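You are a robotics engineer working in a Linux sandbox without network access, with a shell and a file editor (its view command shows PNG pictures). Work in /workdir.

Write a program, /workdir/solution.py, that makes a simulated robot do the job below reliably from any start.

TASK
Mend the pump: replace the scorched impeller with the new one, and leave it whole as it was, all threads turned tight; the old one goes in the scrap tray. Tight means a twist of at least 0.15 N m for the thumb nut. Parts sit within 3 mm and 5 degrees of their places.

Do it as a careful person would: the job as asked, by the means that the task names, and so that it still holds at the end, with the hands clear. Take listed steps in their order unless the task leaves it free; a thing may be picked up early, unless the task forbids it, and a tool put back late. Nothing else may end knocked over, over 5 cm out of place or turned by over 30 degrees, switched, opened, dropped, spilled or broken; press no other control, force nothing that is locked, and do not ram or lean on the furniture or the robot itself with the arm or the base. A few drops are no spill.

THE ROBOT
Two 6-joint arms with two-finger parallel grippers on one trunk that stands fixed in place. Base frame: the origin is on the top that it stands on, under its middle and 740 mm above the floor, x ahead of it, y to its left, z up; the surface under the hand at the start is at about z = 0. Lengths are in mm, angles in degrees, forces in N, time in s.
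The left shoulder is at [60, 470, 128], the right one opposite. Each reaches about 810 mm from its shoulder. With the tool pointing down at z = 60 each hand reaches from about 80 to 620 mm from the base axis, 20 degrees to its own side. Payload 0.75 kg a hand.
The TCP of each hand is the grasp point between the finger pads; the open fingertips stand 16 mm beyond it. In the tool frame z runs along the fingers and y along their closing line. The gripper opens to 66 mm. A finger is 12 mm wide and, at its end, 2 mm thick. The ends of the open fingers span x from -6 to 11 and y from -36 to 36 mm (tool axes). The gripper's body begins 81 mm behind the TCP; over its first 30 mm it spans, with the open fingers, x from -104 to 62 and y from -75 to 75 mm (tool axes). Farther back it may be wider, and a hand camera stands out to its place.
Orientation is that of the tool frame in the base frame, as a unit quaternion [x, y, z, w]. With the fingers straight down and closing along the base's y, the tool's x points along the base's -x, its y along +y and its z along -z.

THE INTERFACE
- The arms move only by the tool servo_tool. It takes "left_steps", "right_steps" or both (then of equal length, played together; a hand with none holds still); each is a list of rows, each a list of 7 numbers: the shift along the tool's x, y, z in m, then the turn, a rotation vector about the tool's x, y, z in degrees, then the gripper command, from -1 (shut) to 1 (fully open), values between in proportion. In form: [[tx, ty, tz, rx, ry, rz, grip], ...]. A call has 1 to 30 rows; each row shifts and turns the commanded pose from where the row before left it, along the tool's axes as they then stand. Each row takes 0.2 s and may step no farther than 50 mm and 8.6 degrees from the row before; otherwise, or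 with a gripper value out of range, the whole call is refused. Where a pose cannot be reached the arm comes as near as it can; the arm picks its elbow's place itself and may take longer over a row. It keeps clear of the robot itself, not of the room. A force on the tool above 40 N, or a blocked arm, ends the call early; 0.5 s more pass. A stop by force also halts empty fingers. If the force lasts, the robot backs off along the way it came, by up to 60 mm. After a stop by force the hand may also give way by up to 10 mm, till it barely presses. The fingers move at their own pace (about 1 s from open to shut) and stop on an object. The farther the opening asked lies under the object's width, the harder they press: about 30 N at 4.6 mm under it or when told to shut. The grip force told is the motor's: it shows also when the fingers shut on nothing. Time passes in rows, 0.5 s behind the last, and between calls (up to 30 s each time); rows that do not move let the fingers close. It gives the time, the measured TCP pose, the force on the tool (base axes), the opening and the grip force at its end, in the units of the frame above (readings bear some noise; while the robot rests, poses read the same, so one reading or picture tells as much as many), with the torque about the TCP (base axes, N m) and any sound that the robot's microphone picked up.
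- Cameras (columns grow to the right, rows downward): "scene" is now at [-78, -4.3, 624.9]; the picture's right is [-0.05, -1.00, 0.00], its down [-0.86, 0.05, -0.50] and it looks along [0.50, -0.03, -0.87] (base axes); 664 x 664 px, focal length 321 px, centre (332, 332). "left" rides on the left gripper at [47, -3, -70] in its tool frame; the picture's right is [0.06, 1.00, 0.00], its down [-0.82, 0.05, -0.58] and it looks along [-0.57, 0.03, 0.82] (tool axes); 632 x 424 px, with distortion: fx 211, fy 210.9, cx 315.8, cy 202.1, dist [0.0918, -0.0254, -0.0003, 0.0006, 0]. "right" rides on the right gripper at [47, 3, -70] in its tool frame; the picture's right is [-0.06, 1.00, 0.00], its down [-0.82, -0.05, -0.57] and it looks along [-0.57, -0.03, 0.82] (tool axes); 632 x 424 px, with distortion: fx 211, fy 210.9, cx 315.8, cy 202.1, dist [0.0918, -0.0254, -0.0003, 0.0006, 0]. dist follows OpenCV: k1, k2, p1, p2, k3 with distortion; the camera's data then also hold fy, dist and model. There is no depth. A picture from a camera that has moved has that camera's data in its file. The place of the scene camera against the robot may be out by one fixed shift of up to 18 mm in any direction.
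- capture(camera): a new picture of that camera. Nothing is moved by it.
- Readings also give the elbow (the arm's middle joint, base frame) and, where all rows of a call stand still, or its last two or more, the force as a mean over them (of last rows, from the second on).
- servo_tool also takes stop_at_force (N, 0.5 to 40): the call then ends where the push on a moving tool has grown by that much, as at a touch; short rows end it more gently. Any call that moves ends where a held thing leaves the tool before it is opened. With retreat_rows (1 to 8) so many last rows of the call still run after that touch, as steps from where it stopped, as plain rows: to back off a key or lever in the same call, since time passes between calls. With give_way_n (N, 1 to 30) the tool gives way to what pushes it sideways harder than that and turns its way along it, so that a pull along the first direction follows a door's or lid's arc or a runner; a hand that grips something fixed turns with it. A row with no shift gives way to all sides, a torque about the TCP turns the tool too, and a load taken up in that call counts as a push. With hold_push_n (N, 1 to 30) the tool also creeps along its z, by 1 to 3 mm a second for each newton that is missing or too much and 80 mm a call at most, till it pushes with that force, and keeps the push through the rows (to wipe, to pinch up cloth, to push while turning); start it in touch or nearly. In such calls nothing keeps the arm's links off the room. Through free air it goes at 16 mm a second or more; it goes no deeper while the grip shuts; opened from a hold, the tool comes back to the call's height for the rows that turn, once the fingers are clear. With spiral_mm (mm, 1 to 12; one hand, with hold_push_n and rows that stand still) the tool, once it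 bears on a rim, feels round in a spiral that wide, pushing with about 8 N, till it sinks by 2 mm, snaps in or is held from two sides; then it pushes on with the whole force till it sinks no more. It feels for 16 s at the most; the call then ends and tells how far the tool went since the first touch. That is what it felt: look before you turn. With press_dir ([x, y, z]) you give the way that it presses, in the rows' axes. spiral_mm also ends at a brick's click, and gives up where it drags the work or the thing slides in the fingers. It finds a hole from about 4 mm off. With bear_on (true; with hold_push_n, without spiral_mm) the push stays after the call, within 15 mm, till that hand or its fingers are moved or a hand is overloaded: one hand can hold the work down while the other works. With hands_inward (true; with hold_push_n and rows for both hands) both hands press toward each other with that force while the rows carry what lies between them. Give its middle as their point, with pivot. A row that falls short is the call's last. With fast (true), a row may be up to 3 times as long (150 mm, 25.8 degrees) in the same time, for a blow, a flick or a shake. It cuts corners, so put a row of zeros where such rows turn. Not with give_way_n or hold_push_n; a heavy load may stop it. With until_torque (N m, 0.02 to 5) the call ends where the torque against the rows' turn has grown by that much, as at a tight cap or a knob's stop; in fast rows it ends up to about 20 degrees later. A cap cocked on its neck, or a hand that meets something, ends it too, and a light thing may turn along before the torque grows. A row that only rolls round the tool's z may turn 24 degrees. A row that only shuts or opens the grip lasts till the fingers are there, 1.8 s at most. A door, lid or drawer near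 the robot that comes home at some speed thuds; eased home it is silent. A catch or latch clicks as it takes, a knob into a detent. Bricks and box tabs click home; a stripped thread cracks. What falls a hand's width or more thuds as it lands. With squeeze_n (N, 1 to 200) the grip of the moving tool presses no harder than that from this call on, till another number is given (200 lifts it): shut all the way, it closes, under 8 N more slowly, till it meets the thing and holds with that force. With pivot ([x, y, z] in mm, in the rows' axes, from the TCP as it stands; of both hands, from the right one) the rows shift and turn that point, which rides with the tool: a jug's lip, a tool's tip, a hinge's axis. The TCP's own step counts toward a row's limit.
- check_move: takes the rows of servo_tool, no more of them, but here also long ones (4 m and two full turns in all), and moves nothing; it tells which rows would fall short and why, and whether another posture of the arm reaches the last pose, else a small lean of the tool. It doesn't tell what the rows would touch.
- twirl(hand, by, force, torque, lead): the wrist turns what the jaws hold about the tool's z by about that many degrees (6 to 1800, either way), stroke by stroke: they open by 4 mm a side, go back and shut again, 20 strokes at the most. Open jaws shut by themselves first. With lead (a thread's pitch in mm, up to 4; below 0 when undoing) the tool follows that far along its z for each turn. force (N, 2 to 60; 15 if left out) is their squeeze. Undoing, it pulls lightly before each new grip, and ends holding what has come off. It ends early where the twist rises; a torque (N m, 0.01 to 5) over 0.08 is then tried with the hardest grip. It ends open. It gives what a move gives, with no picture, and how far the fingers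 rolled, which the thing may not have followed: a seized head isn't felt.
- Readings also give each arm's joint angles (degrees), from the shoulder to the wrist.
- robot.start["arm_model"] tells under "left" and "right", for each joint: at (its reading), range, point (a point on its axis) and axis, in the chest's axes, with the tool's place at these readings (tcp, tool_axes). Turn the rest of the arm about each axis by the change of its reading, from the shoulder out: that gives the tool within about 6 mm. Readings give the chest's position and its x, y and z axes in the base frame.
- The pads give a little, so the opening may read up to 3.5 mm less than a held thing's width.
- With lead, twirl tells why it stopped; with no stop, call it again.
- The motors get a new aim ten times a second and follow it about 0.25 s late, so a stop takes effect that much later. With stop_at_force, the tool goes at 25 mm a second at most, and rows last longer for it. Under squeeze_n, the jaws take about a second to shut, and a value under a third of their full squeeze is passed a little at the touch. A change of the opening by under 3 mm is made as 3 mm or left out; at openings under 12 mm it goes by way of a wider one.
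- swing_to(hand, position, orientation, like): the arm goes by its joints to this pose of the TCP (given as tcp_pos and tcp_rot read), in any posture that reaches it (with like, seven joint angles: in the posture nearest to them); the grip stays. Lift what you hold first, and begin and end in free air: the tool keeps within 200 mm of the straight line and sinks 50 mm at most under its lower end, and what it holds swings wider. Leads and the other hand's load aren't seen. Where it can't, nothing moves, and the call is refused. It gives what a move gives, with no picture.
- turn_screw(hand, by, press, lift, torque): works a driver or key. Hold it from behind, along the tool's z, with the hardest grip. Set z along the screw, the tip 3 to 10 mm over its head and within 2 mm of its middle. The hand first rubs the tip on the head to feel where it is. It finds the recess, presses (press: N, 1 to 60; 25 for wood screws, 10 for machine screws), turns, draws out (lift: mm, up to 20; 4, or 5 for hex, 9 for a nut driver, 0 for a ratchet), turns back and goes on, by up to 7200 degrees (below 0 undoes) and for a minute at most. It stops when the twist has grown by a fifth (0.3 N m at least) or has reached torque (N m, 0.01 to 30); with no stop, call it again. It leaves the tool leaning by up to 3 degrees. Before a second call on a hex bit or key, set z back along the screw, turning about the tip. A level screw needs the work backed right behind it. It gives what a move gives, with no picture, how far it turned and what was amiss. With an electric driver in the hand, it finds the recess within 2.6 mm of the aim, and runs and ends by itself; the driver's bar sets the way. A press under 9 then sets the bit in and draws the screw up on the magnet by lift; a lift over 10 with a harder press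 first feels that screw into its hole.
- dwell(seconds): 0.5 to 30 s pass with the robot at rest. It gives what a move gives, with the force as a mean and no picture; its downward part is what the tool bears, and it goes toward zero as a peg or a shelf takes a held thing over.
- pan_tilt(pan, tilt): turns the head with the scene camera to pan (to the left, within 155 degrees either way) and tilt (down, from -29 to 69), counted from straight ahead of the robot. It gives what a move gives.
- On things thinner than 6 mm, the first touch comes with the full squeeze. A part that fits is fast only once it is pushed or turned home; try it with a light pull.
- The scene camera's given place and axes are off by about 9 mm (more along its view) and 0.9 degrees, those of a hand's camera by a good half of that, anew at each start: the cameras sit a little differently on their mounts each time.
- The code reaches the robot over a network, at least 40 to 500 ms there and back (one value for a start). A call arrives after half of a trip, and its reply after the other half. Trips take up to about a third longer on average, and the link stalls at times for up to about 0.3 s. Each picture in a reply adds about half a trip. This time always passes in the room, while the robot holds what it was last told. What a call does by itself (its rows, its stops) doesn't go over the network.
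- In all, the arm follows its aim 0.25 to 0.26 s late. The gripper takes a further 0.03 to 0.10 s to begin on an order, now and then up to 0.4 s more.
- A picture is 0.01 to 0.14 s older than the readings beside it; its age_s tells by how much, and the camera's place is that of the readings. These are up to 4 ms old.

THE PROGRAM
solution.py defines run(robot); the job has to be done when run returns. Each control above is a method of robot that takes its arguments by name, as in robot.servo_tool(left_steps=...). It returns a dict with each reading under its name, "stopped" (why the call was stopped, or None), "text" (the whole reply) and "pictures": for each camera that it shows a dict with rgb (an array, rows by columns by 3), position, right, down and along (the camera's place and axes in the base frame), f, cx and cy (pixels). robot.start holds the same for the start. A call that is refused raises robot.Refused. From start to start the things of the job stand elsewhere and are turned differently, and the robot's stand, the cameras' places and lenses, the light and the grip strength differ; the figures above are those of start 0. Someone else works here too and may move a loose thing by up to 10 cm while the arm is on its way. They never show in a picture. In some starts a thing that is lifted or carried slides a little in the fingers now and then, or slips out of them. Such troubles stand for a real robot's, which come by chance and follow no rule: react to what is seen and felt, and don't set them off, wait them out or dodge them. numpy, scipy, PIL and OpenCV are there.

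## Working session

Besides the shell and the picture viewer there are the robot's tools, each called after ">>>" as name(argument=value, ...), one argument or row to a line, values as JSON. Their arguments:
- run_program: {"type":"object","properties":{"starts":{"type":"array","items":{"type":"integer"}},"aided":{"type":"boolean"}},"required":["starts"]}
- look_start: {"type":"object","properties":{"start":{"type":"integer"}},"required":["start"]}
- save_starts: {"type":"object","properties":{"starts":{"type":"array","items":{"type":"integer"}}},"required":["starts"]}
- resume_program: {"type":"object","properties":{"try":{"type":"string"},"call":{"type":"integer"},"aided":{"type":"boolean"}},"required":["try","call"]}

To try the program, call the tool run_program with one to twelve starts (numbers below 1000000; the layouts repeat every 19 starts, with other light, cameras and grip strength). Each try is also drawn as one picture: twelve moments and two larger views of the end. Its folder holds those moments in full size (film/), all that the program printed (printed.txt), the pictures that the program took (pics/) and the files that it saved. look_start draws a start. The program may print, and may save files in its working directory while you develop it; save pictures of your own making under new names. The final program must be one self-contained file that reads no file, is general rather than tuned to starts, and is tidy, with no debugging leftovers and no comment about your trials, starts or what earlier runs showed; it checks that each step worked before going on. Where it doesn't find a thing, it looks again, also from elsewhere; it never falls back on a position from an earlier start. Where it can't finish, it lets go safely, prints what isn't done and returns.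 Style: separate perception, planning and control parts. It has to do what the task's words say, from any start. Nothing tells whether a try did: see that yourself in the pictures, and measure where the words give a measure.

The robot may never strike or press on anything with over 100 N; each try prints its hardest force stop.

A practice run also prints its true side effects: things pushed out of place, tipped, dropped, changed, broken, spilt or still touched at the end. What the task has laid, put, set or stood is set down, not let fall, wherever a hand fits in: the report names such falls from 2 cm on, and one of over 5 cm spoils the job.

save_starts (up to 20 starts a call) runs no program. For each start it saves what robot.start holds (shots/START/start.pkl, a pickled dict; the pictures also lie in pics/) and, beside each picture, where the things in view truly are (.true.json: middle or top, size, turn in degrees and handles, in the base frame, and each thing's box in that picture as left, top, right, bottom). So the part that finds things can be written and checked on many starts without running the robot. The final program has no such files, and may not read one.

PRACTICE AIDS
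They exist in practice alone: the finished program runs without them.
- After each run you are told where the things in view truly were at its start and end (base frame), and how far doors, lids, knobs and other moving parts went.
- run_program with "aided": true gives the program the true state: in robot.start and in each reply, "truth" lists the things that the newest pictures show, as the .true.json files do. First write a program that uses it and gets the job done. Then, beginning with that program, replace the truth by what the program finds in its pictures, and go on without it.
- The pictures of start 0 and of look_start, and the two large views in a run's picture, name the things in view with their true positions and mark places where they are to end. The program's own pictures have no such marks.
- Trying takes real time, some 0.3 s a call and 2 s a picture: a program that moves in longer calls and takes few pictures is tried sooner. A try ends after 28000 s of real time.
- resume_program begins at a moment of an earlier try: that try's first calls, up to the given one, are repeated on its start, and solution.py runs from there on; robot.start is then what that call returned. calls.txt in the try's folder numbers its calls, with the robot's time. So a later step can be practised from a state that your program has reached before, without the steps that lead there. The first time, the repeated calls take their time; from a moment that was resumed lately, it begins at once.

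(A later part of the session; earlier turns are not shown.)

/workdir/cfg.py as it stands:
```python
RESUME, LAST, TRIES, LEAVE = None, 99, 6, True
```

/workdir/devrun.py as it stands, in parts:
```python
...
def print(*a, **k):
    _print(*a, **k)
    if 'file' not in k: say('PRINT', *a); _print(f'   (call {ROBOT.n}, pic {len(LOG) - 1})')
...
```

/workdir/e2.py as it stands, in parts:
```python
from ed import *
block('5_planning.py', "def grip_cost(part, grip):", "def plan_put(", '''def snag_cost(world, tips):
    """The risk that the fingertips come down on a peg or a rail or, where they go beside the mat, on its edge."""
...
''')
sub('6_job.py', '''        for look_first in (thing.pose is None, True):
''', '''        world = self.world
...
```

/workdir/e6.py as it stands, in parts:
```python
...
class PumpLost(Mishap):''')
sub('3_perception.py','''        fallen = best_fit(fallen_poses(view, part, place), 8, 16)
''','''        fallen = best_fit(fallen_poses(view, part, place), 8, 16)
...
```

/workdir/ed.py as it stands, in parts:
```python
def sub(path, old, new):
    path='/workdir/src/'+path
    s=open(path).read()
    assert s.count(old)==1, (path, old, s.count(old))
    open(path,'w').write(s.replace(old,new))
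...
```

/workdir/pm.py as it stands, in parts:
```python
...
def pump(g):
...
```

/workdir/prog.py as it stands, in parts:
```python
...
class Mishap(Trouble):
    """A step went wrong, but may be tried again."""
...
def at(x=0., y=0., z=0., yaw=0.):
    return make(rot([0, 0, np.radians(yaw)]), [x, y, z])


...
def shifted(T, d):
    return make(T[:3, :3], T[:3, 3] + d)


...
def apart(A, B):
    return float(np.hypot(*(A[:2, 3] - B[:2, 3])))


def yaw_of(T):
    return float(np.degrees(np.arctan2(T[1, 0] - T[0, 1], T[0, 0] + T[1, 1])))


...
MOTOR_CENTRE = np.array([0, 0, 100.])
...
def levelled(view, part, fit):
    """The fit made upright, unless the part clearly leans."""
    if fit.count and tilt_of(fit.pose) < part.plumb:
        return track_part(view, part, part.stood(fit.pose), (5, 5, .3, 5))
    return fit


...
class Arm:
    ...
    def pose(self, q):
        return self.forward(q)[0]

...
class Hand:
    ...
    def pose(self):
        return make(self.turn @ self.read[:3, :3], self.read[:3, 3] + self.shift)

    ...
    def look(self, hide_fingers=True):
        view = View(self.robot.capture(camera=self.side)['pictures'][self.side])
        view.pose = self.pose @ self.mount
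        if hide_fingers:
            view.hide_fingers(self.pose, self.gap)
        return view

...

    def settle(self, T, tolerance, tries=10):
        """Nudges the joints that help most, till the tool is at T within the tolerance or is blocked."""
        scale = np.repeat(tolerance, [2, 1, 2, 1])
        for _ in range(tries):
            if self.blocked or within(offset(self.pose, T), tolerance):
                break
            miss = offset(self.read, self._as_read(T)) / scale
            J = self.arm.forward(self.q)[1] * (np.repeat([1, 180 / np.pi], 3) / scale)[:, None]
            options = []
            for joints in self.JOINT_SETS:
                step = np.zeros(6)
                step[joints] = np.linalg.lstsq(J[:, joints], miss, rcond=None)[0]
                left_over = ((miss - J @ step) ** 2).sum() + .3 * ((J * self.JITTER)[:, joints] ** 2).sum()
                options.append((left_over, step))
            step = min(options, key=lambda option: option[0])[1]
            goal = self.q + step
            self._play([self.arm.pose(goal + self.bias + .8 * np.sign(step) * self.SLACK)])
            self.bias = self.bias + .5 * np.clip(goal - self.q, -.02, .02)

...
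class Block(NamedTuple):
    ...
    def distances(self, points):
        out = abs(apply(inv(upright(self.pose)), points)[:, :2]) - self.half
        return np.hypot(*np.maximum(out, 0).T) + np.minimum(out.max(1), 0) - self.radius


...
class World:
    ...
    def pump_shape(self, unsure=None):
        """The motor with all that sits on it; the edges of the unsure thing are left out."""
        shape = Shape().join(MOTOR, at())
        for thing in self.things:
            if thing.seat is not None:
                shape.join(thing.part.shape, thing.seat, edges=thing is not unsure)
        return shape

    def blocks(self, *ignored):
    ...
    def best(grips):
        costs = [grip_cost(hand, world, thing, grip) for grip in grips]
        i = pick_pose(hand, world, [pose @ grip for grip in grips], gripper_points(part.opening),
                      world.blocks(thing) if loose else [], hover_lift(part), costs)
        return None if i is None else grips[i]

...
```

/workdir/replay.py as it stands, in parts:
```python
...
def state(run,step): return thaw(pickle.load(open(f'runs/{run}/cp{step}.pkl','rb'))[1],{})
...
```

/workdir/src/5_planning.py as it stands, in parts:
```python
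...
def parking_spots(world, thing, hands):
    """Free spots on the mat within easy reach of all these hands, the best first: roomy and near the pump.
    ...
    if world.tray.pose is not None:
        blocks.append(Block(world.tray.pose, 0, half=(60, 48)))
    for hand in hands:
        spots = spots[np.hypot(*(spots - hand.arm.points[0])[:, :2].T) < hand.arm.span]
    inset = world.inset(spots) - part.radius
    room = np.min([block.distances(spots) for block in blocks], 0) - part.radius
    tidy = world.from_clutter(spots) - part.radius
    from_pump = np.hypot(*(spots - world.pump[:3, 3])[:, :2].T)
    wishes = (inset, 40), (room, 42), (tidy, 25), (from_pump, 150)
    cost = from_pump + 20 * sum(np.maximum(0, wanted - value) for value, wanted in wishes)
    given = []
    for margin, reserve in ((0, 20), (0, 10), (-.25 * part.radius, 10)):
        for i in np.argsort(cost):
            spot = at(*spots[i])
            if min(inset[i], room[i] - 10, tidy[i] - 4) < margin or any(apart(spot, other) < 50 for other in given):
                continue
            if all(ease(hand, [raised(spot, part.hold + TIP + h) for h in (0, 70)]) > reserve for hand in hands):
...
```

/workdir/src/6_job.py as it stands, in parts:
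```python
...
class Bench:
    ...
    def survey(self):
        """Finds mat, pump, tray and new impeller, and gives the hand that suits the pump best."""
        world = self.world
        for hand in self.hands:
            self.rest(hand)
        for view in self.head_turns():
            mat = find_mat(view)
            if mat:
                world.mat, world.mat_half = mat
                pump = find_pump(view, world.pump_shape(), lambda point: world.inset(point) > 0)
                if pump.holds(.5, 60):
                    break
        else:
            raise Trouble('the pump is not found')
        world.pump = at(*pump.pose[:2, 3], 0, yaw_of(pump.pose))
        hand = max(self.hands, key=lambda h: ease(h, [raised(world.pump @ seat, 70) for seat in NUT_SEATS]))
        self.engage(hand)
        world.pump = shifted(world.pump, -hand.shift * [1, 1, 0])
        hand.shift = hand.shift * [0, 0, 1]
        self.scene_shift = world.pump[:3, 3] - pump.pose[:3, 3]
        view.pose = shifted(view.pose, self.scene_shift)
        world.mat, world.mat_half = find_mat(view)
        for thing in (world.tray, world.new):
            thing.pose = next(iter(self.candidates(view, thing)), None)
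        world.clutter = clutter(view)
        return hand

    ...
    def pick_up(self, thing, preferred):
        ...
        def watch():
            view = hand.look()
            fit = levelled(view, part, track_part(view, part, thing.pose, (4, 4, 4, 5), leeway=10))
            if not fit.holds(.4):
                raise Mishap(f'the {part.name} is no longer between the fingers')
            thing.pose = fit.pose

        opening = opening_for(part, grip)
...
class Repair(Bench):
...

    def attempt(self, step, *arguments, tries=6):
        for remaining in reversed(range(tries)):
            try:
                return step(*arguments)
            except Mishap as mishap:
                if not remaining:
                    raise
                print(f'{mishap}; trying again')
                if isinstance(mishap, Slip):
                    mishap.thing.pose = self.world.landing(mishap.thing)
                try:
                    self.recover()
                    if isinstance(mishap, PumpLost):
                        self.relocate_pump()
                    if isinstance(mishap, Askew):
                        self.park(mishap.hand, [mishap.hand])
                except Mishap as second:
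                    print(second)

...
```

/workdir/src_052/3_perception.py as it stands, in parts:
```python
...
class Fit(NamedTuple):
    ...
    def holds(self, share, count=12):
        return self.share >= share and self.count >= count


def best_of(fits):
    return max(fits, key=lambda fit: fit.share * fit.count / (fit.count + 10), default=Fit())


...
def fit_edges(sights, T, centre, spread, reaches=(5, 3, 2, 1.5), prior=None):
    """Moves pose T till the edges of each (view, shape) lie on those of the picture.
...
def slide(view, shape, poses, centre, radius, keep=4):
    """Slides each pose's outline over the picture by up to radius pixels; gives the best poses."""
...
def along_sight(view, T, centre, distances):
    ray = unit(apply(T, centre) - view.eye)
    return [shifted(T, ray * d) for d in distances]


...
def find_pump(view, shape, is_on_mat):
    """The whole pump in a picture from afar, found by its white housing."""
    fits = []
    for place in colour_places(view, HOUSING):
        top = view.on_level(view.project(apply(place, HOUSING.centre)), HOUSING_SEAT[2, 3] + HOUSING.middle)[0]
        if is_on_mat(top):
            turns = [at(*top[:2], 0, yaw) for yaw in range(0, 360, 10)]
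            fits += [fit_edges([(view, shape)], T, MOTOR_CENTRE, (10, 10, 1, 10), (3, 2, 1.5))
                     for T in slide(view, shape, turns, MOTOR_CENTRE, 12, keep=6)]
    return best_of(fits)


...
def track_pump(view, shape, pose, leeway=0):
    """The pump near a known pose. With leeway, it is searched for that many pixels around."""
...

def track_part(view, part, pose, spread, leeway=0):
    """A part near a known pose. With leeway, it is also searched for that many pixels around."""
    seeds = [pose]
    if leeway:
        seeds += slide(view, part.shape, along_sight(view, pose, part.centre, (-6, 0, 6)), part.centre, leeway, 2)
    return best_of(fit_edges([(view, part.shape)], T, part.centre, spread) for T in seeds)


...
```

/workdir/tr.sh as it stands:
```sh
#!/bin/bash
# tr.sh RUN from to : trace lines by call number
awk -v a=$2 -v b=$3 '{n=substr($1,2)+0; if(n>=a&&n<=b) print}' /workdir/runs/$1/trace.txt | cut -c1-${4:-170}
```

```bash
cd /workdir && cat > e3.py <<'E'
from ed import *
sub('3_perception.py', '''            turns = [at(*top[:2], 0, yaw) for yaw in range(0, 360, 10)]
            fits += [fit_edges([(view, shape)], T, MOTOR_CENTRE, (10, 10, 1, 10), (3, 2, 1.5))
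                     for T in slide(view, shape, turns, MOTOR_CENTRE, 12, keep=6)]
''', '''            turns = [T for yaw in range(0, 360, 10)
                     for T in along_sight(view, at(*top[:2], 0, yaw), MOTOR_CENTRE, (-25, 0, 25))]
            fits += [fit_edges([(view, shape)], T, MOTOR_CENTRE, (20, 20, 1, 10), (3, 3, 2, 2, 1.5))
                     for T in slide(view, shape, turns, MOTOR_CENTRE, 12, keep=12)]
''')
sub('3_perception.py', '''def track_part(view, part, pose, spread, leeway=0):''', '''def rightly_turned(view, shape, pose):
    """From afar the pump looks much the same after a third of a turn. Gives the turn that fits a close view best."""
    fit = best_of(track_pump(view, shape, pose @ at(yaw=yaw), 30) for yaw in (0, 120, -120))
    return at(*pose[:3, 3], yaw_of(fit.pose)) if fit.holds(.5, 30) else pose


def track_part(view, part, pose, spread, leeway=0):''')
sub('6_job.py', '''        world.pump = shifted(world.pump, -hand.shift * [1, 1, 0])
''', '''        world.pump = rightly_turned(hand.look(), world.pump_shape(), world.pump)
        world.pump = shifted(world.pump, -hand.shift * [1, 1, 0])
''')
E
python e3.py; python lv.py 057_start130 141 144 145 146 147 150 -r 200 60 440 260 -s 2.6 -n; python tt.py 057_start130 nut 141 144 147 150 158 2>&1 | tail; ./tr.sh 057_start130 594 680 170 | grep -v "push\|REPLY\|REST\|ENGAGE" | head -90
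```

```text
141 549 [('humb nut', [255.0, 71.0, 20.0], 149.0, 22, [8.0, 32.0]), ('humb nut', [394.0, -302.0, 18.0], -27.0, 0, [11.0, 25.0]), ('humb nut', [384.0, -371.0, 18.0], 164.0, 0, [11.0, 25.0])]
144 555 [('humb nut', [255.0, 71.0, 20.0], 149.0, 22, [8.0, 32.0]), ('humb nut', [394.0, -302.0, 18.0], -27.0, 0, [11.0, 25.0]), ('humb nut', [384.0, -371.0, 18.0], 164.0, 0, [11.0, 25.0])]
147 571 [('humb nut', [255.0, 71.0, 20.0], 149.0, 22, [8.0, 32.0]), ('humb nut', [394.0, -302.0, 18.0], -27.0, 0, [11.0, 25.0]), ('humb nut', [384.0, -371.0, 18.0], 164.0, 0, [11.0, 25.0])]
150 592 [('humb nut', [255.0, 71.0, 20.0], 149.0, 22, [8.0, 32.0]), ('humb nut', [394.0, -302.0, 18.0], -27.0, 0, [11.0, 25.0]), ('humb nut', [384.0, -371.0, 18.0], 164.0, 0, [11.0, 25.0])]
158 618 [('humb nut', [255.0, 71.0, 20.0], 149.0, 22, [8.0, 32.0]), ('humb nut', [394.0, -302.0, 18.0], -27.0, 0, [11.0, 25.0]), ('humb nut', [384.0, -371.0, 18.0], 164.0, 0, [11.0, 25.0])]
[594 t950 p150]   settle 2 [0.46 0.11 0.27 0.03 0.17 0.01] [1.6 4.4 0.6]
[596 t951 p151]     track thumb nut 0.44 32 [ 0.49 -0.91 -1.84 -0.3  -0.77  0.  ]
[596 t951 p151]     track thumb nut 0.36 26 [-0.09 -0.42 -0.    0.    0.   -0.  ]
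[596 t951 p151] PRINT the thumb nut is no longer between the fingers; trying again
[596 t951 p151] RECOVER
[598 t954 p151]   roll 1 (0, 41.9) True twist 0.03 r tip [257.09  70.22  19.11] F[-1.8 -4.6 -1. ] gap 42.0
[599 t957 p151]   follow 12 r tip [257.66  71.24  69.61] F[-3.2 -6.9 -1.3] gap 42.0 err [0.5  0.87 5.5 ] j [ 71.  55.  28.  -2.  97. 105.]
[599 t957 p151] PICK_UP
[600 t960 p151]   roll 1 (0, 32) True twist 0.02 r tip [257.75  71.35  70.42] F[-1.2 -5.9 -1.7] gap 31.9
[601 t963 p151]   follow 13 r tip [256.76  71.03  59.1 ] F[ 0.5 -0.1  0.5] gap 31.9 err [-0.34  1.34  1.68] j [71. 55. 30. -2. 96. 16.]
[602 t963 p152]     track thumb nut 0.53 38 [ 0.01  0.09 -0.18  0.24 -0.    0.  ]
[602 t963 p152]     find thumb nut 0.53 38 [256.65  73.82   3.67   0.24  -0.05  24.66]
[602 t963 p152] SEARCH
[603 t970 p152]   follow 26 r tip [ 265.86 -388.62  232.54] F[ 0.6  0.5 -1.9] gap 31.9 err [-4.41  0.86  2.53] j [ 22. -28. 113.  -1.  93.  23.]
[605 t975 p153]   follow 18 l tip [264.43  74.2   87.51] F[-1.6  3.7 -0.6] gap 31.9 err [ 2.56  3.08 -3.89] j [65. 21. 87. -4. 72. 22.]
[606 t975 p154]     track thumb nut 0.77 55 [ 0.05 -0.09  0.03 -0.59 -0.33 -0.  ]
[606 t975 p154]     find thumb nut 0.77 55 [257.89  73.51  11.99  -0.62  -0.28   9.62]
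[606 t975 p154]     colour 0.87
[607 t983 p154]   follow 18 l tip [268.92 388.48 233.65] F[ 1.1  0.3 -1.2] gap 31.9 err [-1.29 -1.35  3.64] j [ 25. -28. 114.  -2.  91.  25.]
[608 t989 p154]   follow 25 r tip [256.39  75.41  59.8 ] F[-2.  -4.4 -0.1] gap 31.9 err [-1.28  1.47  1.82] j [ 71.  61.  19.  -3. 102.   2.]
[609 t989 p155]     track thumb nut 0.59 42 [ 0.15 -0.4   0.82  0.06 -0.33 -0.  ]
[609 t989 p155]     find thumb nut 0.59 42 [ 255.28   70.93    0.74    0.38   -0.14 -120.02]
[609 t989 p155]     colour 0.87
[610 t996 p155]   follow 10 r tip [255.19  70.35  45.8 ] F[2.4 8.4 0.6] gap 31.9 err [ 0.13 -0.49 -0.93] j [71. 54. 34. -2. 92. 72.]
[611 t996 p156]     track thumb nut 0.65 47 [-1.    0.03 -0.13 -0.17 -0.59 -0.01]
[611 t996 p156]     find thumb nut 0.65 47 [254.29  71.02  11.95  -0.53  -0.4   74.9 ]
[611 t996 p156]     colour 0.78
[612 t1002 p156]   follow 7 r tip [253.94  71.69  59.4 ] F[-1.5 -6.1 -0.5] gap 31.9 err [0.11 0.48 1.45] j [71. 55. 31. -2. 95. 28.]
[613 t1002 p157]     track thumb nut 0.62 45 [ 0.12  0.06 -0.23  0.16 -0.19  0.  ]
[613 t1002 p157]     find thumb nut 0.62 45 [255.5   71.61   9.02   0.06  -0.25  55.75]
[613 t1002 p157]     colour 0.82
[613 t1002 p157] CLOSE_IN
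[614 t1006 p157]   follow 8 r tip [255.01  69.26  23.2 ] F[-0.2  2.7  0.3] gap 31.9 err [-0.44 -2.16 -5.82] j [71. 55. 38. -2. 89. 17.]
[617 t1009 p157]   settle 3 [ 0.18  0.37  0.98  0.21 -0.14 -0.05] [1.4 5.5 0.5]
[618 t1009 p158]     track thumb nut 0.42 30 [-0.15 -2.39  6.07  0.65 -3.68 -0.01]
[618 t1009 p158]     track thumb nut 0.39 28 [ 0.36  0.32 -0.36 -0.01 -0.01  0.  ]
[618 t1009 p158] PRINT the thumb nut is no longer between the fingers; trying again
[618 t1009 p158] RECOVER
[620 t1011 p158]   roll 1 (0, 41.9) True twist 0.0 r tip [255.19  71.87  31.01] F[-1.8 -3.9 -1.9] gap 42.0
[621 t1015 p158]   follow 12 r tip [255.37  72.68  79.82] F[-2.6 -5.7 -1.9] gap 42.0 err [0.14 0.76 3.81] j [ 71.  57.  23.  -2. 101.  16.]
[621 t1015 p158] PICK_UP
[622 t1018 p158]   roll 1 (0, 32) True twist -0.04 r tip [254.59  73.34  79.5 ] F[-2.  -4.9 -1. ] gap 31.9
[623 t1021 p158]   follow 7 r tip [256.35  72.61  59.92] F[-0.4 -1.9  0.2] gap 31.9 err [0.98 1.08 4.89] j [ 71.  56.  29.  -2.  96. -29.]
[624 t1021 p159]     track thumb nut 0.56 40 [ 1.39 -3.98 10.32 -0.04 -0.08 -0.03]
[624 t1021 p159]     find thumb nut 0.56 40 [253.54  76.38  -1.69  -0.09  -0.03  89.86]
[624 t1021 p159]     colour 0.85
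[625 t1029 p159]   follow 15 r tip [251.19  78.09  46.91] F[1.1 3.6 1.1] gap 31.9 err [-2.3   1.56  2.6 ] j [71. 57. 29. -2. 95. 72.]
[626 t1029 p160]     track thumb nut 0.64 46 [ 0.12  0.02 -0.11  0.18 -0.4   0.  ]
[626 t1029 p160]     find thumb nut 0.64 46 [ 253.65   71.01   12.72    0.61    0.22 -171.13]
[626 t1029 p160]     colour 0.77
[626 t1029 p160] CLOSE_IN
[627 t1033 p160]   follow 5 r tip [253.76  69.71  31.1 ] F[2.5 7.6 0.2] gap 31.9 err [ 0.26 -1.24 -1.62] j [71. 54. 39. -2. 89. 78.]
[628 t1034 p160]   settle 1 [ 0.56  0.06 -0.52  0.34 -0.11 -0.31] [-0.8 -2.3 -0.6]
[629 t1034 p161]     track thumb nut 0.59 42 [ 0.98 -0.77 -1.62 -0.5  -5.22 -0.02]
[629 t1034 p161]     track thumb nut 0.47 34 [-0.85  0.    0.91 -0.02 -0.03 -0.  ]
[630 t1036 p161]   follow 4 r tip [251.86  70.4   19.9 ] F[0.4 1.7 1.9] gap 31.9 err [-0.81 -0.02  3.14] j [71. 54. 40. -2. 87. 79.]
[632 t1038 p161]   settle 2 [ 0.08  0.19  0.73  0.3  -0.11  0.06] [1.7 3.7 1. ]
[634 t1039 p162]     track thumb nut 0.46 33 [ 0.97 -0.06  1.09 -1.72 -2.9   0.  ]
[634 t1039 p162]     track thumb nut 0.4 29 [ 0.79  0.18 -1.1  -0.03 -0.01  0.  ]
[635 t1041 p162]   roll 1 (0, 0) True twist -0.01 r tip [253.23  70.45  16.9 ] F[ 0.7  2.1 -0.2] gap 21.3
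[636 t1043 p162]   follow 5 r tip [253.77  71.04  45.91] F[-1.3 -5.7 -1. ] gap 21.3 err [ 0.52  0.64 -0.99] j [71. 54. 34. -2. 92. 79.]
[637 t1043 p163]     track thumb nut 0.47 21 [-1.29 -0.36  3.63 -1.06 -2.52  0.  ]
[637 t1043 p163]     track thumb nut 0.8 40 [  5.22  -0.86   1.04  -1.55 -19.83   0.08]
[637 t1043 p163]     track thumb nut 0.5 25 [ 5.6  -1.28  1.79 -0.31  0.27  0.01]
[637 t1043 p163] INSERT
[638 t1047 p163]   follow 11 r tip [326.97 -84.84 150.23] F[4.5 7.  1.1] gap 21.3 err [ 0.07 -0.11 -0.51] j [ 55.  42.  39.   1. 118.   9.]
[639 t1047 p164]     track thumb nut 0.94 48 [-0.02  0.23 -0.22  0.37  0.28 -0.  ]
[639 t1047 p164]     pump 40 0.84 299 [ 0.09 -1.28  0.4  -0.71 -0.2  -0.19]
[639 t1047 p164]   load [ 48.3   -0.19 143.72] tilt 1.5 err [-0.3 -1.3 -0.3]
[641 t1049 p164]   settle 2 [-0.03  0.03 -0.63  0.56 -0.26  0.09] [2.2 2.6 0.3]
[642 t1049 p165]     track thumb nut 0.92 47 [-0.01 -0.01  0.26  0.37 -0.39 -0.  ]
[642 t1049 p165]     pump 0 0.82 288 [ 0.25  0.32 -0.19  0.11 -0.12  0.01]
[642 t1049 p165]   load [ 48.1    0.15 142.72] tilt 1.0 err [ 0.3 -0.9 -0.3]
[643 t1052 p165]   follow 6 r tip [326.73 -85.15 138.92] F[-1.9 -1.5 -0.8] gap 21.3 err [-0.35 -0.28  1.21] j [ 55.  43.  41.   0. 117.  10.]
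[644 t1052 p166]     track thumb nut 0.88 44 [ 0.12  0.28  0.14  1.54 -0.94  0.  ]
[644 t1052 p166]     pump 0 0.83 274 [ 0.33 -0.33  0.12 -0.04 -0.09  0.1 ]
[644 t1052 p166]   load [ 47.71   0.17 133.15] tilt 1.9 err [-0.1 -1.   0.1]
[646 t1053 p167]     track thumb nut 0.8 39 [-0.03  0.02  0.23  0.45 -0.3  -0.  ]
[646 t1053 p167]     pump 0 0.84 276 [ 0.02  0.1  -0.04  0.02  0.02  0.05]
[646 t1053 p167]   load [ 47.66   0.13 131.41] tilt 2.2 err [-0.2 -1.1  0.4]
[648 t1054 p168]     track thumb nut 0.88 44 [ 0.13  0.03 -0.47 -0.46  0.13 -0.  ]
[648 t1054 p168]     pump 0 0.83 269 [ 0.22 -0.02 -0.05 -0.   -0.17  0.03]
[648 t1054 p168]   load [ 47.49  -0.3  125.68] tilt 0.7 err [-0.3 -1.4 -0.3]
[650 t1055 p169]     track thumb nut 0.86 43 [ 0.05  0.09 -0.38  0.02  0.41  0.01]
[650 t1055 p169]     pump 0 0.83 257 [-0.19 -0.48  0.06 -0.07  0.13 -0.03]
[650 t1055 p169]   load [ 48.02   0.62 123.55] tilt 0.7 err [ 0.3 -0.5 -0.5]
[652 t1056 p170]     track thumb nut 0.92 46 [-0.17 -0.17  0.3  -0.54  0.65  0.01]
[652 t1056 p170]     pump 0 0.8 239 [-0.21  0.36  0.12  0.08 -0.04  0.08]
[652 t1056 p170]   load [ 47.64   0.19 119.22] tilt 0.7 err [ 0.  -0.8  0.2]
[654 t1057 p171]     track thumb nut 0.86 43 [-0.2  -0.62  0.06 -1.88  0.01  0.02]
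```

View /workdir/v/a.png

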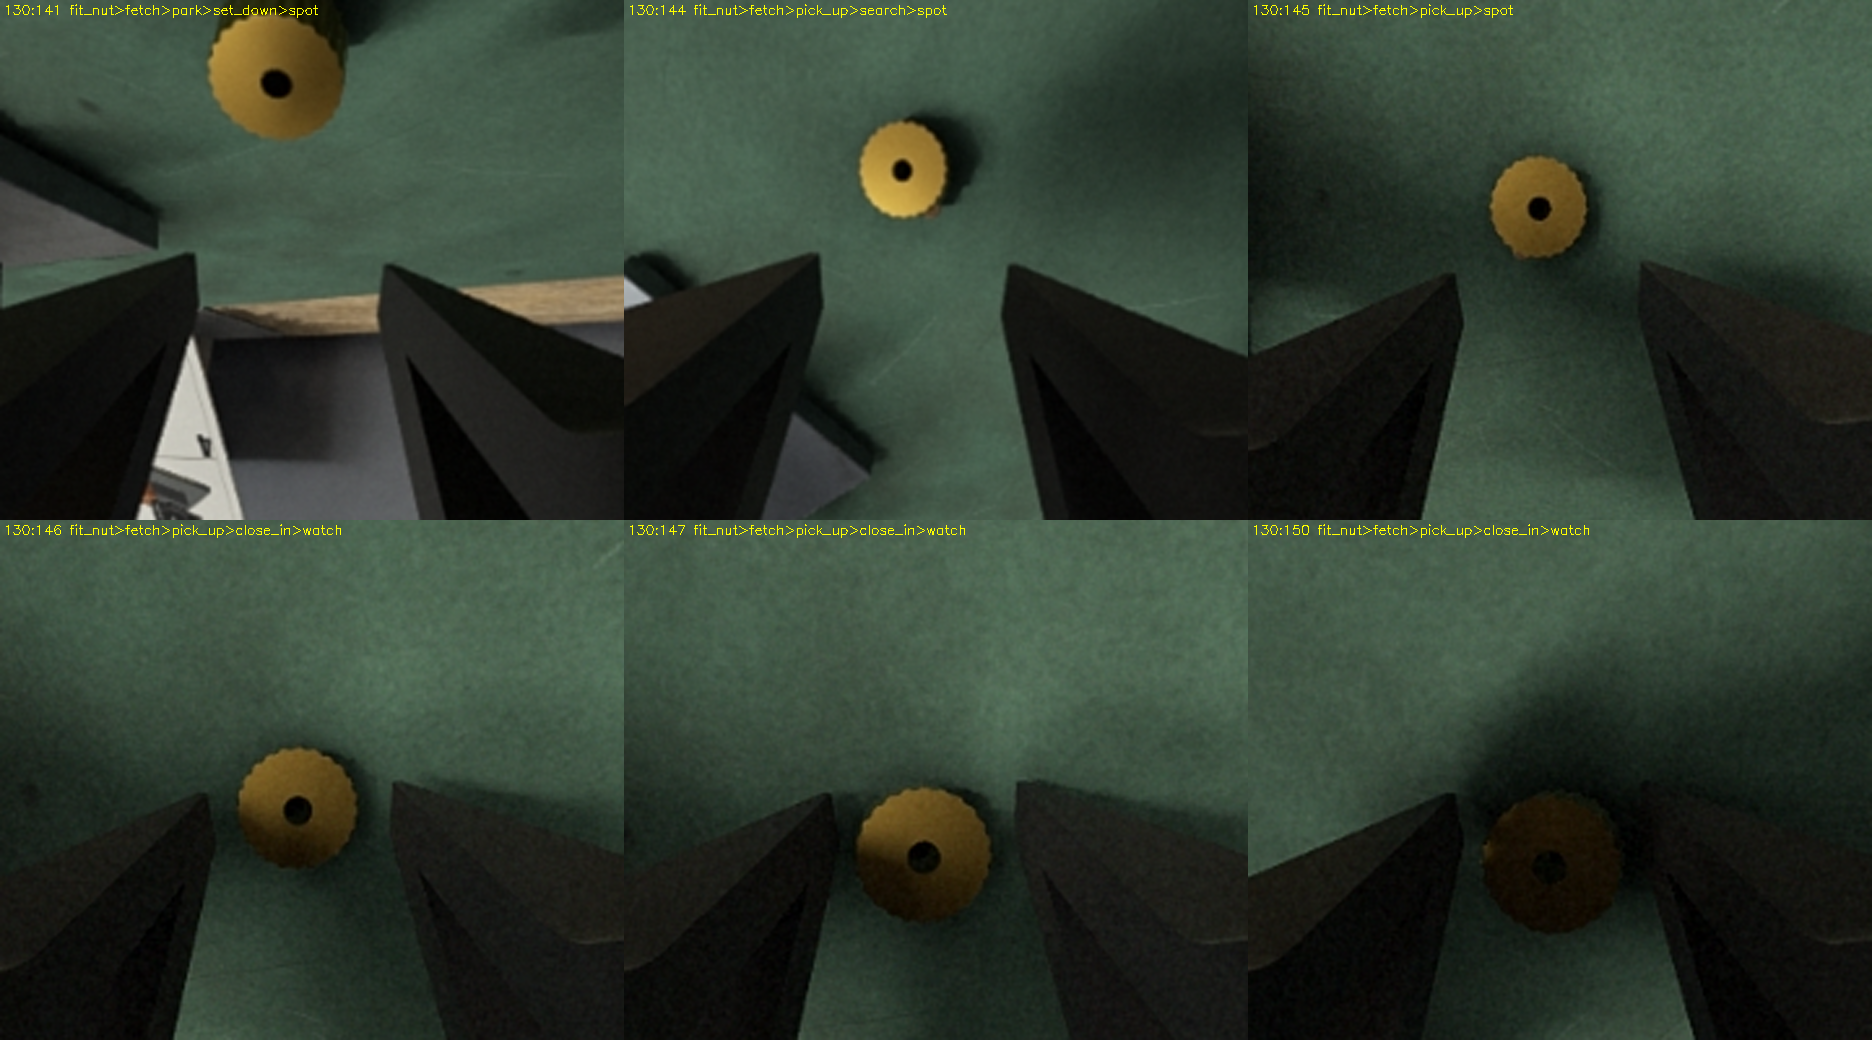

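```bash
cd /workdir && cat > t52.py <<'E'
from replay import *
seen=set()
for d in sorted(glob.glob('runs/057_*')+glob.glob('runs/052_*')+glob.glob('runs/045_*')):
    run=d[5:];lay=int(run.split('start')[1])%19
    if lay in seen or run=='057_start118' or not glob.glob(d+'/cp1.pkl'): continue
    seen.add(lay);b=state(run,1);w=b.world;o=[]
    for x in b.hands: x.arm.limits[4,0]=np.radians(15)
    for t in (*w.nuts,w.housing):
        p=next(parking_spots(w,t,[b.worker]));t.seat=None;t.pose=p;o.append((p[:2,3]-[0,w.pump[1,3]]).round().astype(int).tolist())
    print('%2d'%lay,b.worker.side[0],o,flush=True)
E
./mk.sh; python t52.py | sort > a.txt
cat > e4.py <<'E'
from ed import *
sub('5_planning.py', "(tidy, 25)", "(tidy, max(25, 50 - part.radius))")
sub('6_job.py', '''            fit = levelled(view, part, track_part(view, part, thing.pose, (4, 4, 4, 5), leeway=10))
            if not fit.holds(.4):
                raise Mishap(f'the {part.name} is no longer between the fingers')
            thing.pose = fit.pose
''', '''            fit = track_part(view, part, thing.pose, (4, 4, 4, 5), leeway=10)
            if not fit.holds(.4):
                raise Mishap(f'the {part.name} is no longer between the fingers')
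            thing.pose = levelled(view, part, fit).pose
''')
sub('6_job.py', "tries=6):", "tries=10):")
E
python e4.py; ./mk.sh; python t52.py | sort > b.txt; paste -d'\n' a.txt b.txt; sed -i 's/99, 6, True/99, 10, True/' cfg.py; cat cfg.py
```

```text
 0 l [[426, 26], [296, 256], [356, 286], [376, 166]]
 0 l [[426, 26], [296, 256], [356, 286], [376, 166]]
 1 r [[420, 40], [390, -231], [381, -301], [410, -110]]
 1 r [[420, 40], [400, -231], [401, -301], [410, -110]]
 2 r [[428, -16], [387, -106], [396, -176], [400, 104]]
 2 r [[428, -16], [387, -106], [416, -166], [400, 104]]
 3 r [[384, 107], [425, 37], [314, 147], [405, -103]]
 3 r [[384, 107], [425, 37], [324, 147], [405, -103]]
 4 l [[411, 64], [241, 183], [270, 254], [361, 174]]
 4 l [[411, 64], [240, 203], [270, 264], [361, 174]]
 5 l [[429, 36], [270, 207], [301, 267], [380, 166]]
 5 l [[429, 36], [270, 207], [301, 267], [380, 166]]
 6 r [[415, -56], [376, -116], [435, 4], [395, 114]]
 6 r [[415, -56], [376, -116], [435, 4], [395, 114]]
 7 l [[420, 44], [239, 192], [268, 252], [359, 173]]
 7 l [[420, 44], [239, 202], [268, 262], [359, 173]]
 8 l [[419, 36], [237, 183], [438, 97], [357, 185]]
 8 l [[419, 36], [237, 203], [438, 97], [357, 185]]
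 9 l [[423, 35], [240, 183], [442, 96], [360, 185]]
 9 l [[423, 35], [240, 203], [442, 96], [360, 185]]
10 r [[402, -235], [433, -295], [452, -214], [420, -105]]
10 r [[412, -235], [443, -294], [439, -24], [410, -115]]
11 l [[422, 37], [250, 195], [279, 255], [370, 167]]
11 l [[422, 37], [250, 195], [279, 255], [370, 167]]
12 l [[430, 38], [450, 98], [249, 227], [360, 178]]
12 l [[430, 38], [450, 98], [249, 227], [360, 178]]
13 l [[425, 22], [330, 270], [232, 158], [382, 161]]
13 l [[425, 22], [330, 270], [400, 281], [382, 161]]
14 l [[427, 37], [247, 187], [277, 247], [377, 167]]
14 l [[427, 37], [267, 207], [297, 267], [377, 167]]
15 r [[396, -235], [426, -295], [425, -15], [405, -105]]
15 r [[406, -235], [436, -295], [425, -15], [405, -105]]
16 r [[438, 8], [396, -232], [426, -292], [417, -112]]
16 r [[438, 8], [406, -232], [436, -292], [417, -112]]
17 l [[388, 107], [429, 37], [246, 245], [396, 227]]
17 l [[388, 107], [429, 37], [276, 255], [396, 227]]
18 l [[421, 50], [250, 179], [280, 249], [370, 170]]
18 l [[421, 50], [250, 199], [279, 259], [370, 170]]
RESUME, LAST, TRIES, LEAVE = None, 99, 10, True
```

```bash
cd /workdir && ./tr.sh 057_start121 811 1014 150 | grep -v "push\|REPLY\|REST\|ENGAGE\|track\|settle\|pump \| load \|colour\|nut height\|roll 24" | head -130
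```

```text
[811 t1540 p231] PRINT the thumb nut slipped out of the fingers; trying again
[811 t1540 p231] RECOVER
[813 t1542 p231]   roll 1 (0, 10.0) True twist -0.01 l tip [268.37 138.04 102.7 ] F[ 1.  -1.  -0.9] gap 10.1
[814 t1546 p231]   follow 12 l tip [267.38 139.14 148.17] F[-0.1  0.8 -2.4] gap 10.1 err [-1.08  1.21  0.47] j [57.  6. 96.  2. 76. -8.]
[814 t1546 p231] PICK_UP
[815 t1549 p231]   roll 1 (0, 32) True twist 0.01 l tip [267.51 139.19 149.98] F[ 0.  -0.1 -1.8] gap 32.0
[816 t1554 p231]   follow 18 l tip [268.13 139.53  58.57] F[ 0.8 -0.9  1.3] gap 32.0 err [0.54 0.68 1.57] j [ 56.  12. 105.   3.  61. 114.]
[817 t1554 p232]     find thumb nut 0.85 84 [304.4  180.6   26.64 179.9    0.02   0.92]
[818 t1588 p232]   follow 11 l tip [279.22 179.18  50.98] F[-0.2 -3.4 -1.5] gap 32.0 err [ 0.82 -1.36  3.37] j [ 78.   7. 133. -70.  52. 132.]
[819 t1588 p233]     find thumb nut 0.86 79 [ 301.33  192.58   16.62 -177.7    23.28    1.71]
[820 t1620 p233]   follow 4 l tip [276.77 188.75  37.77] F[0.2 1.  1. ] gap 32.0 err [ 0.16  3.3  -0.82] j [ 78.  13. 125. -57.  61. 131.]
[821 t1620 p234]     find thumb nut 0.86 78 [ 301.67  190.96   17.34  -23.18 -177.78   -0.6 ]
[821 t1620 p234] CLOSE_IN
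[822 t1637 p234]   follow 7 l tip [296.06 188.42  23.03] F[-0.9  1.6  0.7] gap 32.0 err [ 0.05 -0.92  1.04] j [ 75.  16. 125. -61.  57. 134.]
[824 t1640 p235]   follow 4 l tip [306.64 192.18  10.58] F[-0.6  0.   1.4] gap 32.0 err [-0.14 -0.01 -1.65] j [ 73.  18. 125. -63.  56. 135.]
[828 t1644 p236]   roll 1 (0, 0) True twist -0.01 l tip [307.08 191.74  13.09] F[-0.2  0.6 -0.3] gap 21.4
[829 t1646 p236]   follow 5 l tip [306.9  191.24  43.87] F[ 0.6  0.8 -2.1] gap 21.4 err [-0.17 -0.47  0.78] j [ 73.  13. 124. -60.  59. 129.]
[830 t1646 p237] PARK
[830 t1646 p237] parking [419.38  53.36  11.  ] 90
[831 t1652 p237]   follow 21 l tip [419.28  48.91  48.27] F[ 0.3 -0.2  0.9] gap 21.4 err [-1.14 -0.48 -1.46] j [ 40.  26.  97.  50.  33. 108.]
[832 t1652 p238] SET_DOWN
[833 t1655 p238]   follow 4 l tip [419.5   49.25  27.16] F[ 0.3  0.  -0.4] gap 21.4 err [-0.99 -0.02 -1.92] j [ 40.  28.  97.  52.  31. 104.]
[839 t1662 p238]   roll 1 (0, 32) True twist -0.05 l tip [420.54  46.97  21.98] F[ 2.  -1.1 -0.2] gap 32.4
[840 t1664 p238]   follow 7 l tip [419.47  46.94  60.84] F[-0.1  0.  -2.1] gap 32.4 err [-1.   -0.02 -2.32] j [ 40.  25.  96.  47.  34. 111.]
[841 t1664 p239]     find thumb nut 0.79 72 [420.91  51.85  28.83  61.68  71.8  -55.34]
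[841 t1664 p239] PICK_UP
[842 t1677 p239]   follow 21 l tip [268.4  390.69 229.11] F[ 0.1 -0.8 -1.9] gap 32.4 err [-1.87  0.98 -0.9 ] j [ 17. -26. 112.   4.  93.  17.]
[843 t1679 p239]   roll 1 (0, 32) True twist 0.02 r tip [ 268.87 -392.35  235.53] F[-0.6  1.   0. ] gap 31.6
[844 t1685 p239]   follow 24 r tip [420.63  18.09  47.07] F[-3.4 -3.2  0.2] gap 31.6 err [-6.08  0.92 -7.56] j [43. 44. 64. 40. 57. 93.]
[845 t1685 p240]     find thumb nut 0.92 81 [412.59  39.87  19.27  65.54  69.68 -59.37]
[846 t1697 p240]   follow 2 r tip [412.67   5.18  37.81] F[3.7 3.3 0.5] gap 31.6 err [-2.67  0.44 -7.16] j [43. 39. 75. 42. 49. 93.]
[847 t1697 p241]     find thumb nut 0.86 72 [413.28  39.97  20.14  64.84  69.54 -59.21]
[847 t1697 p241] CLOSE_IN
[848 t1703 p241]   follow 6 r tip [413.2   23.99  24.95] F[-3.3 -2.9  0.3] gap 31.6 err [-2.34  2.16 -1.32] j [45. 42. 71. 42. 48. 94.]
[853 t1709 p242]   follow 4 r tip [412.84  31.05  13.57] F[-2.8 -4.1  0.8] gap 31.6 err [-0.83 -1.2  -1.25] j [45. 44. 70. 43. 47. 94.]
[866 t1723 p244]   roll 1 (0, 0) True twist 0.01 r tip [411.8   32.24  15.01] F[-0.2  0.7  0.4] gap 21.8
[867 t1726 p244]   follow 5 r tip [409.83  31.61  39.08] F[ 0.   0.2 -2.3] gap 21.8 err [-1.8  -0.58 -5.89] j [45. 42. 69. 41. 50. 97.]
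[868 t1726 p245] PARK
[868 t1726 p245] parking [360.32  -7.56  11.  ] 5
[870 t1738 p245]   follow 41 r tip [361.97 -11.81  55.74] F[0.8 0.5 0. ] gap 21.8 err [ 1.25 -2.16  0.3 ] j [  39.   42.   74.   57.   71. -111.]
[871 t1738 p246] SET_DOWN
[872 t1741 p246]   follow 6 r tip [358.19  -2.    31.76] F[1.3 0.8 1.2] gap 21.8 err [-0.76  0.29  0.8 ] j [  40.   43.   74.   57.   67. -113.]
[882 t1753 p246]   roll 1 (0, 32) True twist 0.01 r tip [357.54  -0.92  16.34] F[-0.5 -1.3  0.8] gap 32.0
[883 t1756 p246]   follow 7 r tip [357.55  -1.05  54.56] F[ 0.7 -1.1 -1.2] gap 32.0 err [ 0.04 -0.04 -2.91] j [  41.   41.   73.   55.   69. -109.]
[884 t1756 p247]     find thumb nut 0.79 63 [362.61  -3.9    6.89  -0.95  -1.05 126.02]
[884 t1756 p247] PICK_UP
[886 t1784 p247]   follow 30 r tip [ 269.03 -391.76  232.92] F[-0.6 -0.4 -1.7] gap 32.0 err [-1.33 -2.03  2.91] j [ 22. -27. 112.  -0.  91.  17.]
[887 t1790 p247]   follow 23 l tip [380.16  11.35  34.69] F[-5.6  5.3  0.1] gap 32.4 err [-2.59  0.03 -7.82] j [  38.   60.   41.   49.   95. -109.]
[889 t1822 p248]   follow 4 l tip [385.72   7.    51.85] F[ 0.7 -0.4 -1.2] gap 32.4 err [ 0.47 -2.21 -5.27] j [  40.   57.   38.   41.   95. -105.]
[890 t1822 p249]     find thumb nut 0.94 77 [366.57  -3.52  15.83   0.17  -0.01  88.57]
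[890 t1822 p249] CLOSE_IN
[891 t1835 p249]   follow 7 l tip [372.48  -6.65  49.15] F[ 3.9 -3.3  1. ] gap 32.4 err [ 3.51 -3.92 13.6 ] j [  45.   57.   36.   31.   94. -107.]
[897 t1842 p250]   follow 5 l tip [362.06  -3.9   20.43] F[ 6.5 -4.7  2.5] gap 32.4 err [ 1.75  1.9  -2.13] j [  46.   56.   42.   32.   90. -109.]
[904 t1850 p251]   roll 1 (0, 0) True twist 0.07 l tip [359.41  -5.49  22.98] F[-5.4  4.5  0. ] gap 21.4
[905 t1852 p251]   follow 5 l tip [358.57  -4.3   44.59] F[-1.4  1.9 -2.3] gap 21.4 err [-0.73  1.06 -8.41] j [  46.   56.   38.   31.   94. -106.]
[906 t1852 p252] PARK
[906 t1852 p252] parking [419.38  53.36  11.  ] 0
[907 t1857 p252]   follow 14 l tip [415.8   47.62  32.66] F[ 5.2 -3.3 -1.1] gap 21.4 err [ -0.29  -0.83 -17.32] j [ 38.  43.  65.  34.  73. -93.]
[908 t1857 p253] SET_DOWN
[909 t1859 p253]   follow 1 l tip [414.29  47.    26.44] F[ 5.2 -3.2 -0.9] gap 21.4 err [-1.95 -1.38 -3.82] j [ 37.  43.  67.  36.  71. -95.]
[916 t1867 p253]   roll 1 (0, 32) True twist 0.01 l tip [413.05  46.57  25.25] F[-2.1  1.7  0.1] gap 32.4
[917 t1870 p253]   follow 7 l tip [411.09  45.84  63.49] F[-0.8  0.6 -1.8] gap 32.4 err [-1.75 -0.74 -3.02] j [ 37.  40.  65.  36.  75. -92.]
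[918 t1870 p254]     find thumb nut 0.99 72 [416.32  51.19  17.31  -0.53  -0.39 162.98]
[918 t1870 p254] PICK_UP
[919 t1874 p254]   follow 5 l tip [414.55  49.74  64.88] F[-4.   4.9 -1.5] gap 32.4 err [-1.37 -1.17  1.57] j [ 49.  43.  52.   3.  83. -74.]
[920 t1874 p255]     find thumb nut 0.9 65 [410.07  48.13  12.41  -0.03   0.51 127.29]
[921 t1882 p255]   follow 15 l tip [407.77  48.69  56.29] F[ 1.  -1.1 -0.7] gap 32.4 err [-2.27  0.19 -2.12] j [49. 43. 54.  4. 82. 25.]
[922 t1882 p256]     find thumb nut 0.97 70 [410.67  48.99  11.66  -0.02   0.68 172.15]
[922 t1882 p256] CLOSE_IN
[923 t1887 p256]   follow 7 l tip [411.26  48.82  34.99] F[ 0.9 -1.3  0.8] gap 32.4 err [ 0.55 -0.28  3.33] j [49. 43. 57.  3. 78. 25.]
[926 t1891 p257]   follow 4 l tip [410.75  48.71  17.59] F[ 1.  -1.6  1.4] gap 32.4 err [ 0.09 -0.78  0.85] j [49. 45. 58.  3. 76. 25.]
[934 t1900 p258]   roll 1 (0, 0) True twist 0.0 l tip [410.86  49.41  16.88] F[ 0.9 -1.2  0.4] gap 21.8
[935 t1902 p258]   follow 5 l tip [411.05  50.1   43.98] F[-0.2  0.1 -2.9] gap 21.8 err [ 0.22  0.57 -2.9 ] j [49. 44. 55.  3. 80. 25.]
[936 t1902 p259] INSERT
[937 t1906 p259]   follow 15 l tip [255.38 -29.8  149.67] F[ 3.7 -6.8  1.9] gap 21.8 err [ 0.46 -0.93 -0.16] j [67. 39. 44.  3. 96.  2.]
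[945 t1917 p261]   follow 8 l tip [255.35 -28.37 133.55] F[ 1.2 -3.4  1.4] gap 21.8 err [ 0.36  0.55 -3.09] j [67. 39. 47.  3. 93.  1.]
[957 t1930 p267]   roll 12 (0, 32) True twist -0.02 l tip [253.78 -28.86 119.41] F[-1.9  3.9 -1.2] gap 31.6
[976 t1992 p275]   roll 14 (0, 0) True twist 0.03 l tip [253.64 -28.33 119.38] F[-1.7  1.5  1. ] gap 21.8
[977 t1995 p275]   roll 6 (0, 32) True twist -0.01 l tip [254.27 -28.06 120.16] F[-1.   0.2 -1. ] gap 32.0
[982 t2003 p276]   roll 14 (0, 0) True twist -0.02 l tip [254.67 -28.43 116.62] F[ 1.7 -5.1  0.5] gap 21.1
[983 t2005 p276]   roll 6 (0, 32) True twist 0.04 l tip [254.65 -27.8  115.42] F[-0.1  0.1 -0.6] gap 32.0
[988 t2014 p277]   roll 14 (0, 0) True twist 0.02 l tip [252.96 -28.18 116.45] F[-0.2  0.7 -0.7] gap 21.4
[989 t2016 p277]   roll 6 (0, 32) True twist 0.02 l tip [253.2  -28.11 116.67] F[ 1.1 -2.   0.1] gap 31.6
[991 t2021 p278]   roll 14 (0, 0) True twist 0.03 l tip [254.67 -28.13 116.18] F[-1.8  3.1 -3.2] gap 21.8
[992 t2023 p278]   roll 6 (0, 32) True twist 0.02 l tip [254.55 -29.07 117.07] F[ 0.6 -2.1  0.6] gap 32.0
[994 t2028 p279]   roll 14 (0, 0) True twist 0.03 l tip [253.94 -28.17 116.87] F[-1.3 -0.7 -0.2] gap 21.1
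[995 t2030 p279]   roll 6 (0, 32) True twist -0.02 l tip [253.67 -28.46 117.87] F[ 0.2 -0.9 -0.6] gap 32.0
[997 t2034 p280]   roll 14 (0, 0) True twist 0.01 l tip [254.95 -28.08 118.27] F[ 0.8 -1.9 -0.4] gap 21.8
[998 t2037 p280]   roll 6 (0, 32) True twist 0.0 l tip [254.57 -28.01 119.27] F[-0.4 -0.2 -0.2] gap 31.6
[1002 t2044 p281]   roll 14 (0, 0) True twist 0.04 l tip [253.08 -28.43 116.72] F[-2.3  3.3 -5.9] gap 21.8
[1003 t2046 p281]   roll 6 (0, 32) True twist -0.01 l tip [253.48 -28.54 117.71] F[ 0.9 -0.3 -0.3] gap 31.6
[1005 t2051 p282]   roll 14 (0, 0) False twist 0.0 l tip [254.25 -28.34 117.79] F[ 1.3 -3.2  2.7] gap 21.1
[1006 t2052 p282]   roll 1 (3, 0) True twist 0.21 l tip [254.26 -28.32 117.78] F[ 1.5 -3.   4.4] gap 21.1
[1007 t2054 p282]   roll 1 (3, 0) True twist 0.24 l tip [254.24 -28.25 117.79] F[ 1.8 -2.3  2.9] gap 21.1
[1008 t2055 p282]   roll 1 (3, 0) True twist 0.27 l tip [254.27 -28.28 117.8 ] F[ 1.6 -1.8  2.4] gap 21.1
[1009 t2056 p282]   roll 1 (3, 0) True twist 0.29 l tip [254.37 -28.26 117.8 ] F[ 1.7 -2.6  1.4] gap 21.1
[1010 t2057 p282]   roll 1 (3, 0) True twist 0.35 l tip [254.38 -28.24 117.69] F[ 1.3 -2.7  2.4] gap 21.1
[1012 t2060 p282]   roll 1 (0, 32) True twist 0.02 l tip [254.85 -28.08 117.8 ] F[-0.3  0.9 -0.9] gap 32.0
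[1014 t2063 p283]   follow 9 l tip [254.44 -26.37 161.76] F[-2.2  6.3 -2. ] gap 32.0 err [-0.7   1.51  2.88] j [  68.   37.   44.    3.   97. -107.]
```

```bash
cd /workdir && cat > t53.py <<'E'
from replay import *
seen=set()
for d in sorted(glob.glob('runs/057_*')+glob.glob('runs/052_*')+glob.glob('runs/045_*')):
    run=d[5:];lay=int(run.split('start')[1])%19
    if lay in seen or not glob.glob(d+'/cp9.pkl'): continue
    seen.add(lay);o=[]
    for step,name in ((3,'nut'),(6,'new'),(7,'housing'),(8,'nut')):
        b=state(run,step);w=b.world
        for x in b.hands: x.arm.limits[4,0]=np.radians(15)
        t=w.nuts[0] if name=='nut' else getattr(w,name)
        p=next(parking_spots(w,t,b.hands),None)
        if p is None: o.append(None);continue
        room=min(bl.distances(p[None,:3,3])[0] for bl in w.blocks(t))-t.part.radius
        o.append('%s %s d%.0f room %.0f'%(name,(p[:2,3]-[0,w.pump[1,3]]).round().astype(int).tolist(),apart(p,w.pump),room))
    print('%2d'%lay,b.worker.side[0],o,flush=True)
E
python t53.py | sort
```

```text
 0 l ['nut [366, -24] d91 room 21', 'new [396, -24] d120 room 24', None, 'nut [356, -24] d81 room 11']
 1 r ['nut [229, 139] d146 room 40', 'new [229, 149] d155 room 57', None, 'nut [229, 149] d155 room 68']
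 2 r ['nut [230, 146] d154 room 41', 'new [241, 196] d200 room 99', 'housing [350, 145] d161 room 15', 'nut [241, 196] d200 room 114']
 3 r ['nut [233, 187] d193 room 103', 'new [243, 187] d191 room 49', 'housing [243, 197] d201 room 14', 'nut [354, 138] d157 room 17']
 4 l ['nut [362, -26] d90 room 19', 'new [392, -26] d119 room 39', None, 'nut [362, -26] d90 room 19']
 5 l ['nut [229, -93] d107 room 12', 'new [369, -14] d88 room 10', None, 'nut [369, -14] d88 room 21']
 6 r ['nut [235, 114] d121 room 30', 'new [234, 194] d198 room 93', 'housing [354, 144] d164 room 16', 'nut [234, 194] d198 room 112']
 7 l ['nut [370, -17] d98 room 30', 'new [391, -27] d119 room 39', None, 'nut [361, -27] d90 room 20']
 8 l ['nut [370, -25] d100 room 30', 'new [390, -24] d119 room 34', None, 'nut [360, -25] d90 room 20']
 9 l ['nut [363, -25] d91 room 20', 'new [393, -25] d120 room 32', None, 'nut [363, -25] d91 room 20']
10 r ['nut [237, 92] d102 room 12', 'new [217, 102] d120 room 12', None, 'nut [368, 34] d94 room 22']
11 l ['nut [363, -23] d89 room 19', 'new [393, -23] d118 room 31', None, 'nut [363, -23] d89 room 19']
12 l ['nut [361, -22] d80 room 10', 'new [401, -12] d117 room 23', None, 'nut [371, -12] d88 room 20']
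13 l ['nut [376, -19] d103 room 34', 'new [387, -29] d115 room 28', None, 'nut [356, -20] d84 room 14']
14 l ['nut [367, -23] d89 room 20', 'new [387, -23] d108 room 29', None, 'nut [208, -83] d111 room 12']
15 r ['nut [364, 34] d94 room 22', 'new [364, 24] d91 room 11', None, 'nut [234, 94] d103 room 12']
16 r ['nut [229, 139] d149 room 58', 'new [229, 139] d149 room 47', None, 'nut [229, 139] d149 room 58']
17 l ['nut [360, -24] d81 room 11', 'new [390, -23] d110 room 30', None, 'nut [360, -24] d81 room 11']
18 l ['nut [372, -20] d96 room 27', 'new [372, -20] d96 room 17', None, 'nut [372, -20] d96 room 27']
```

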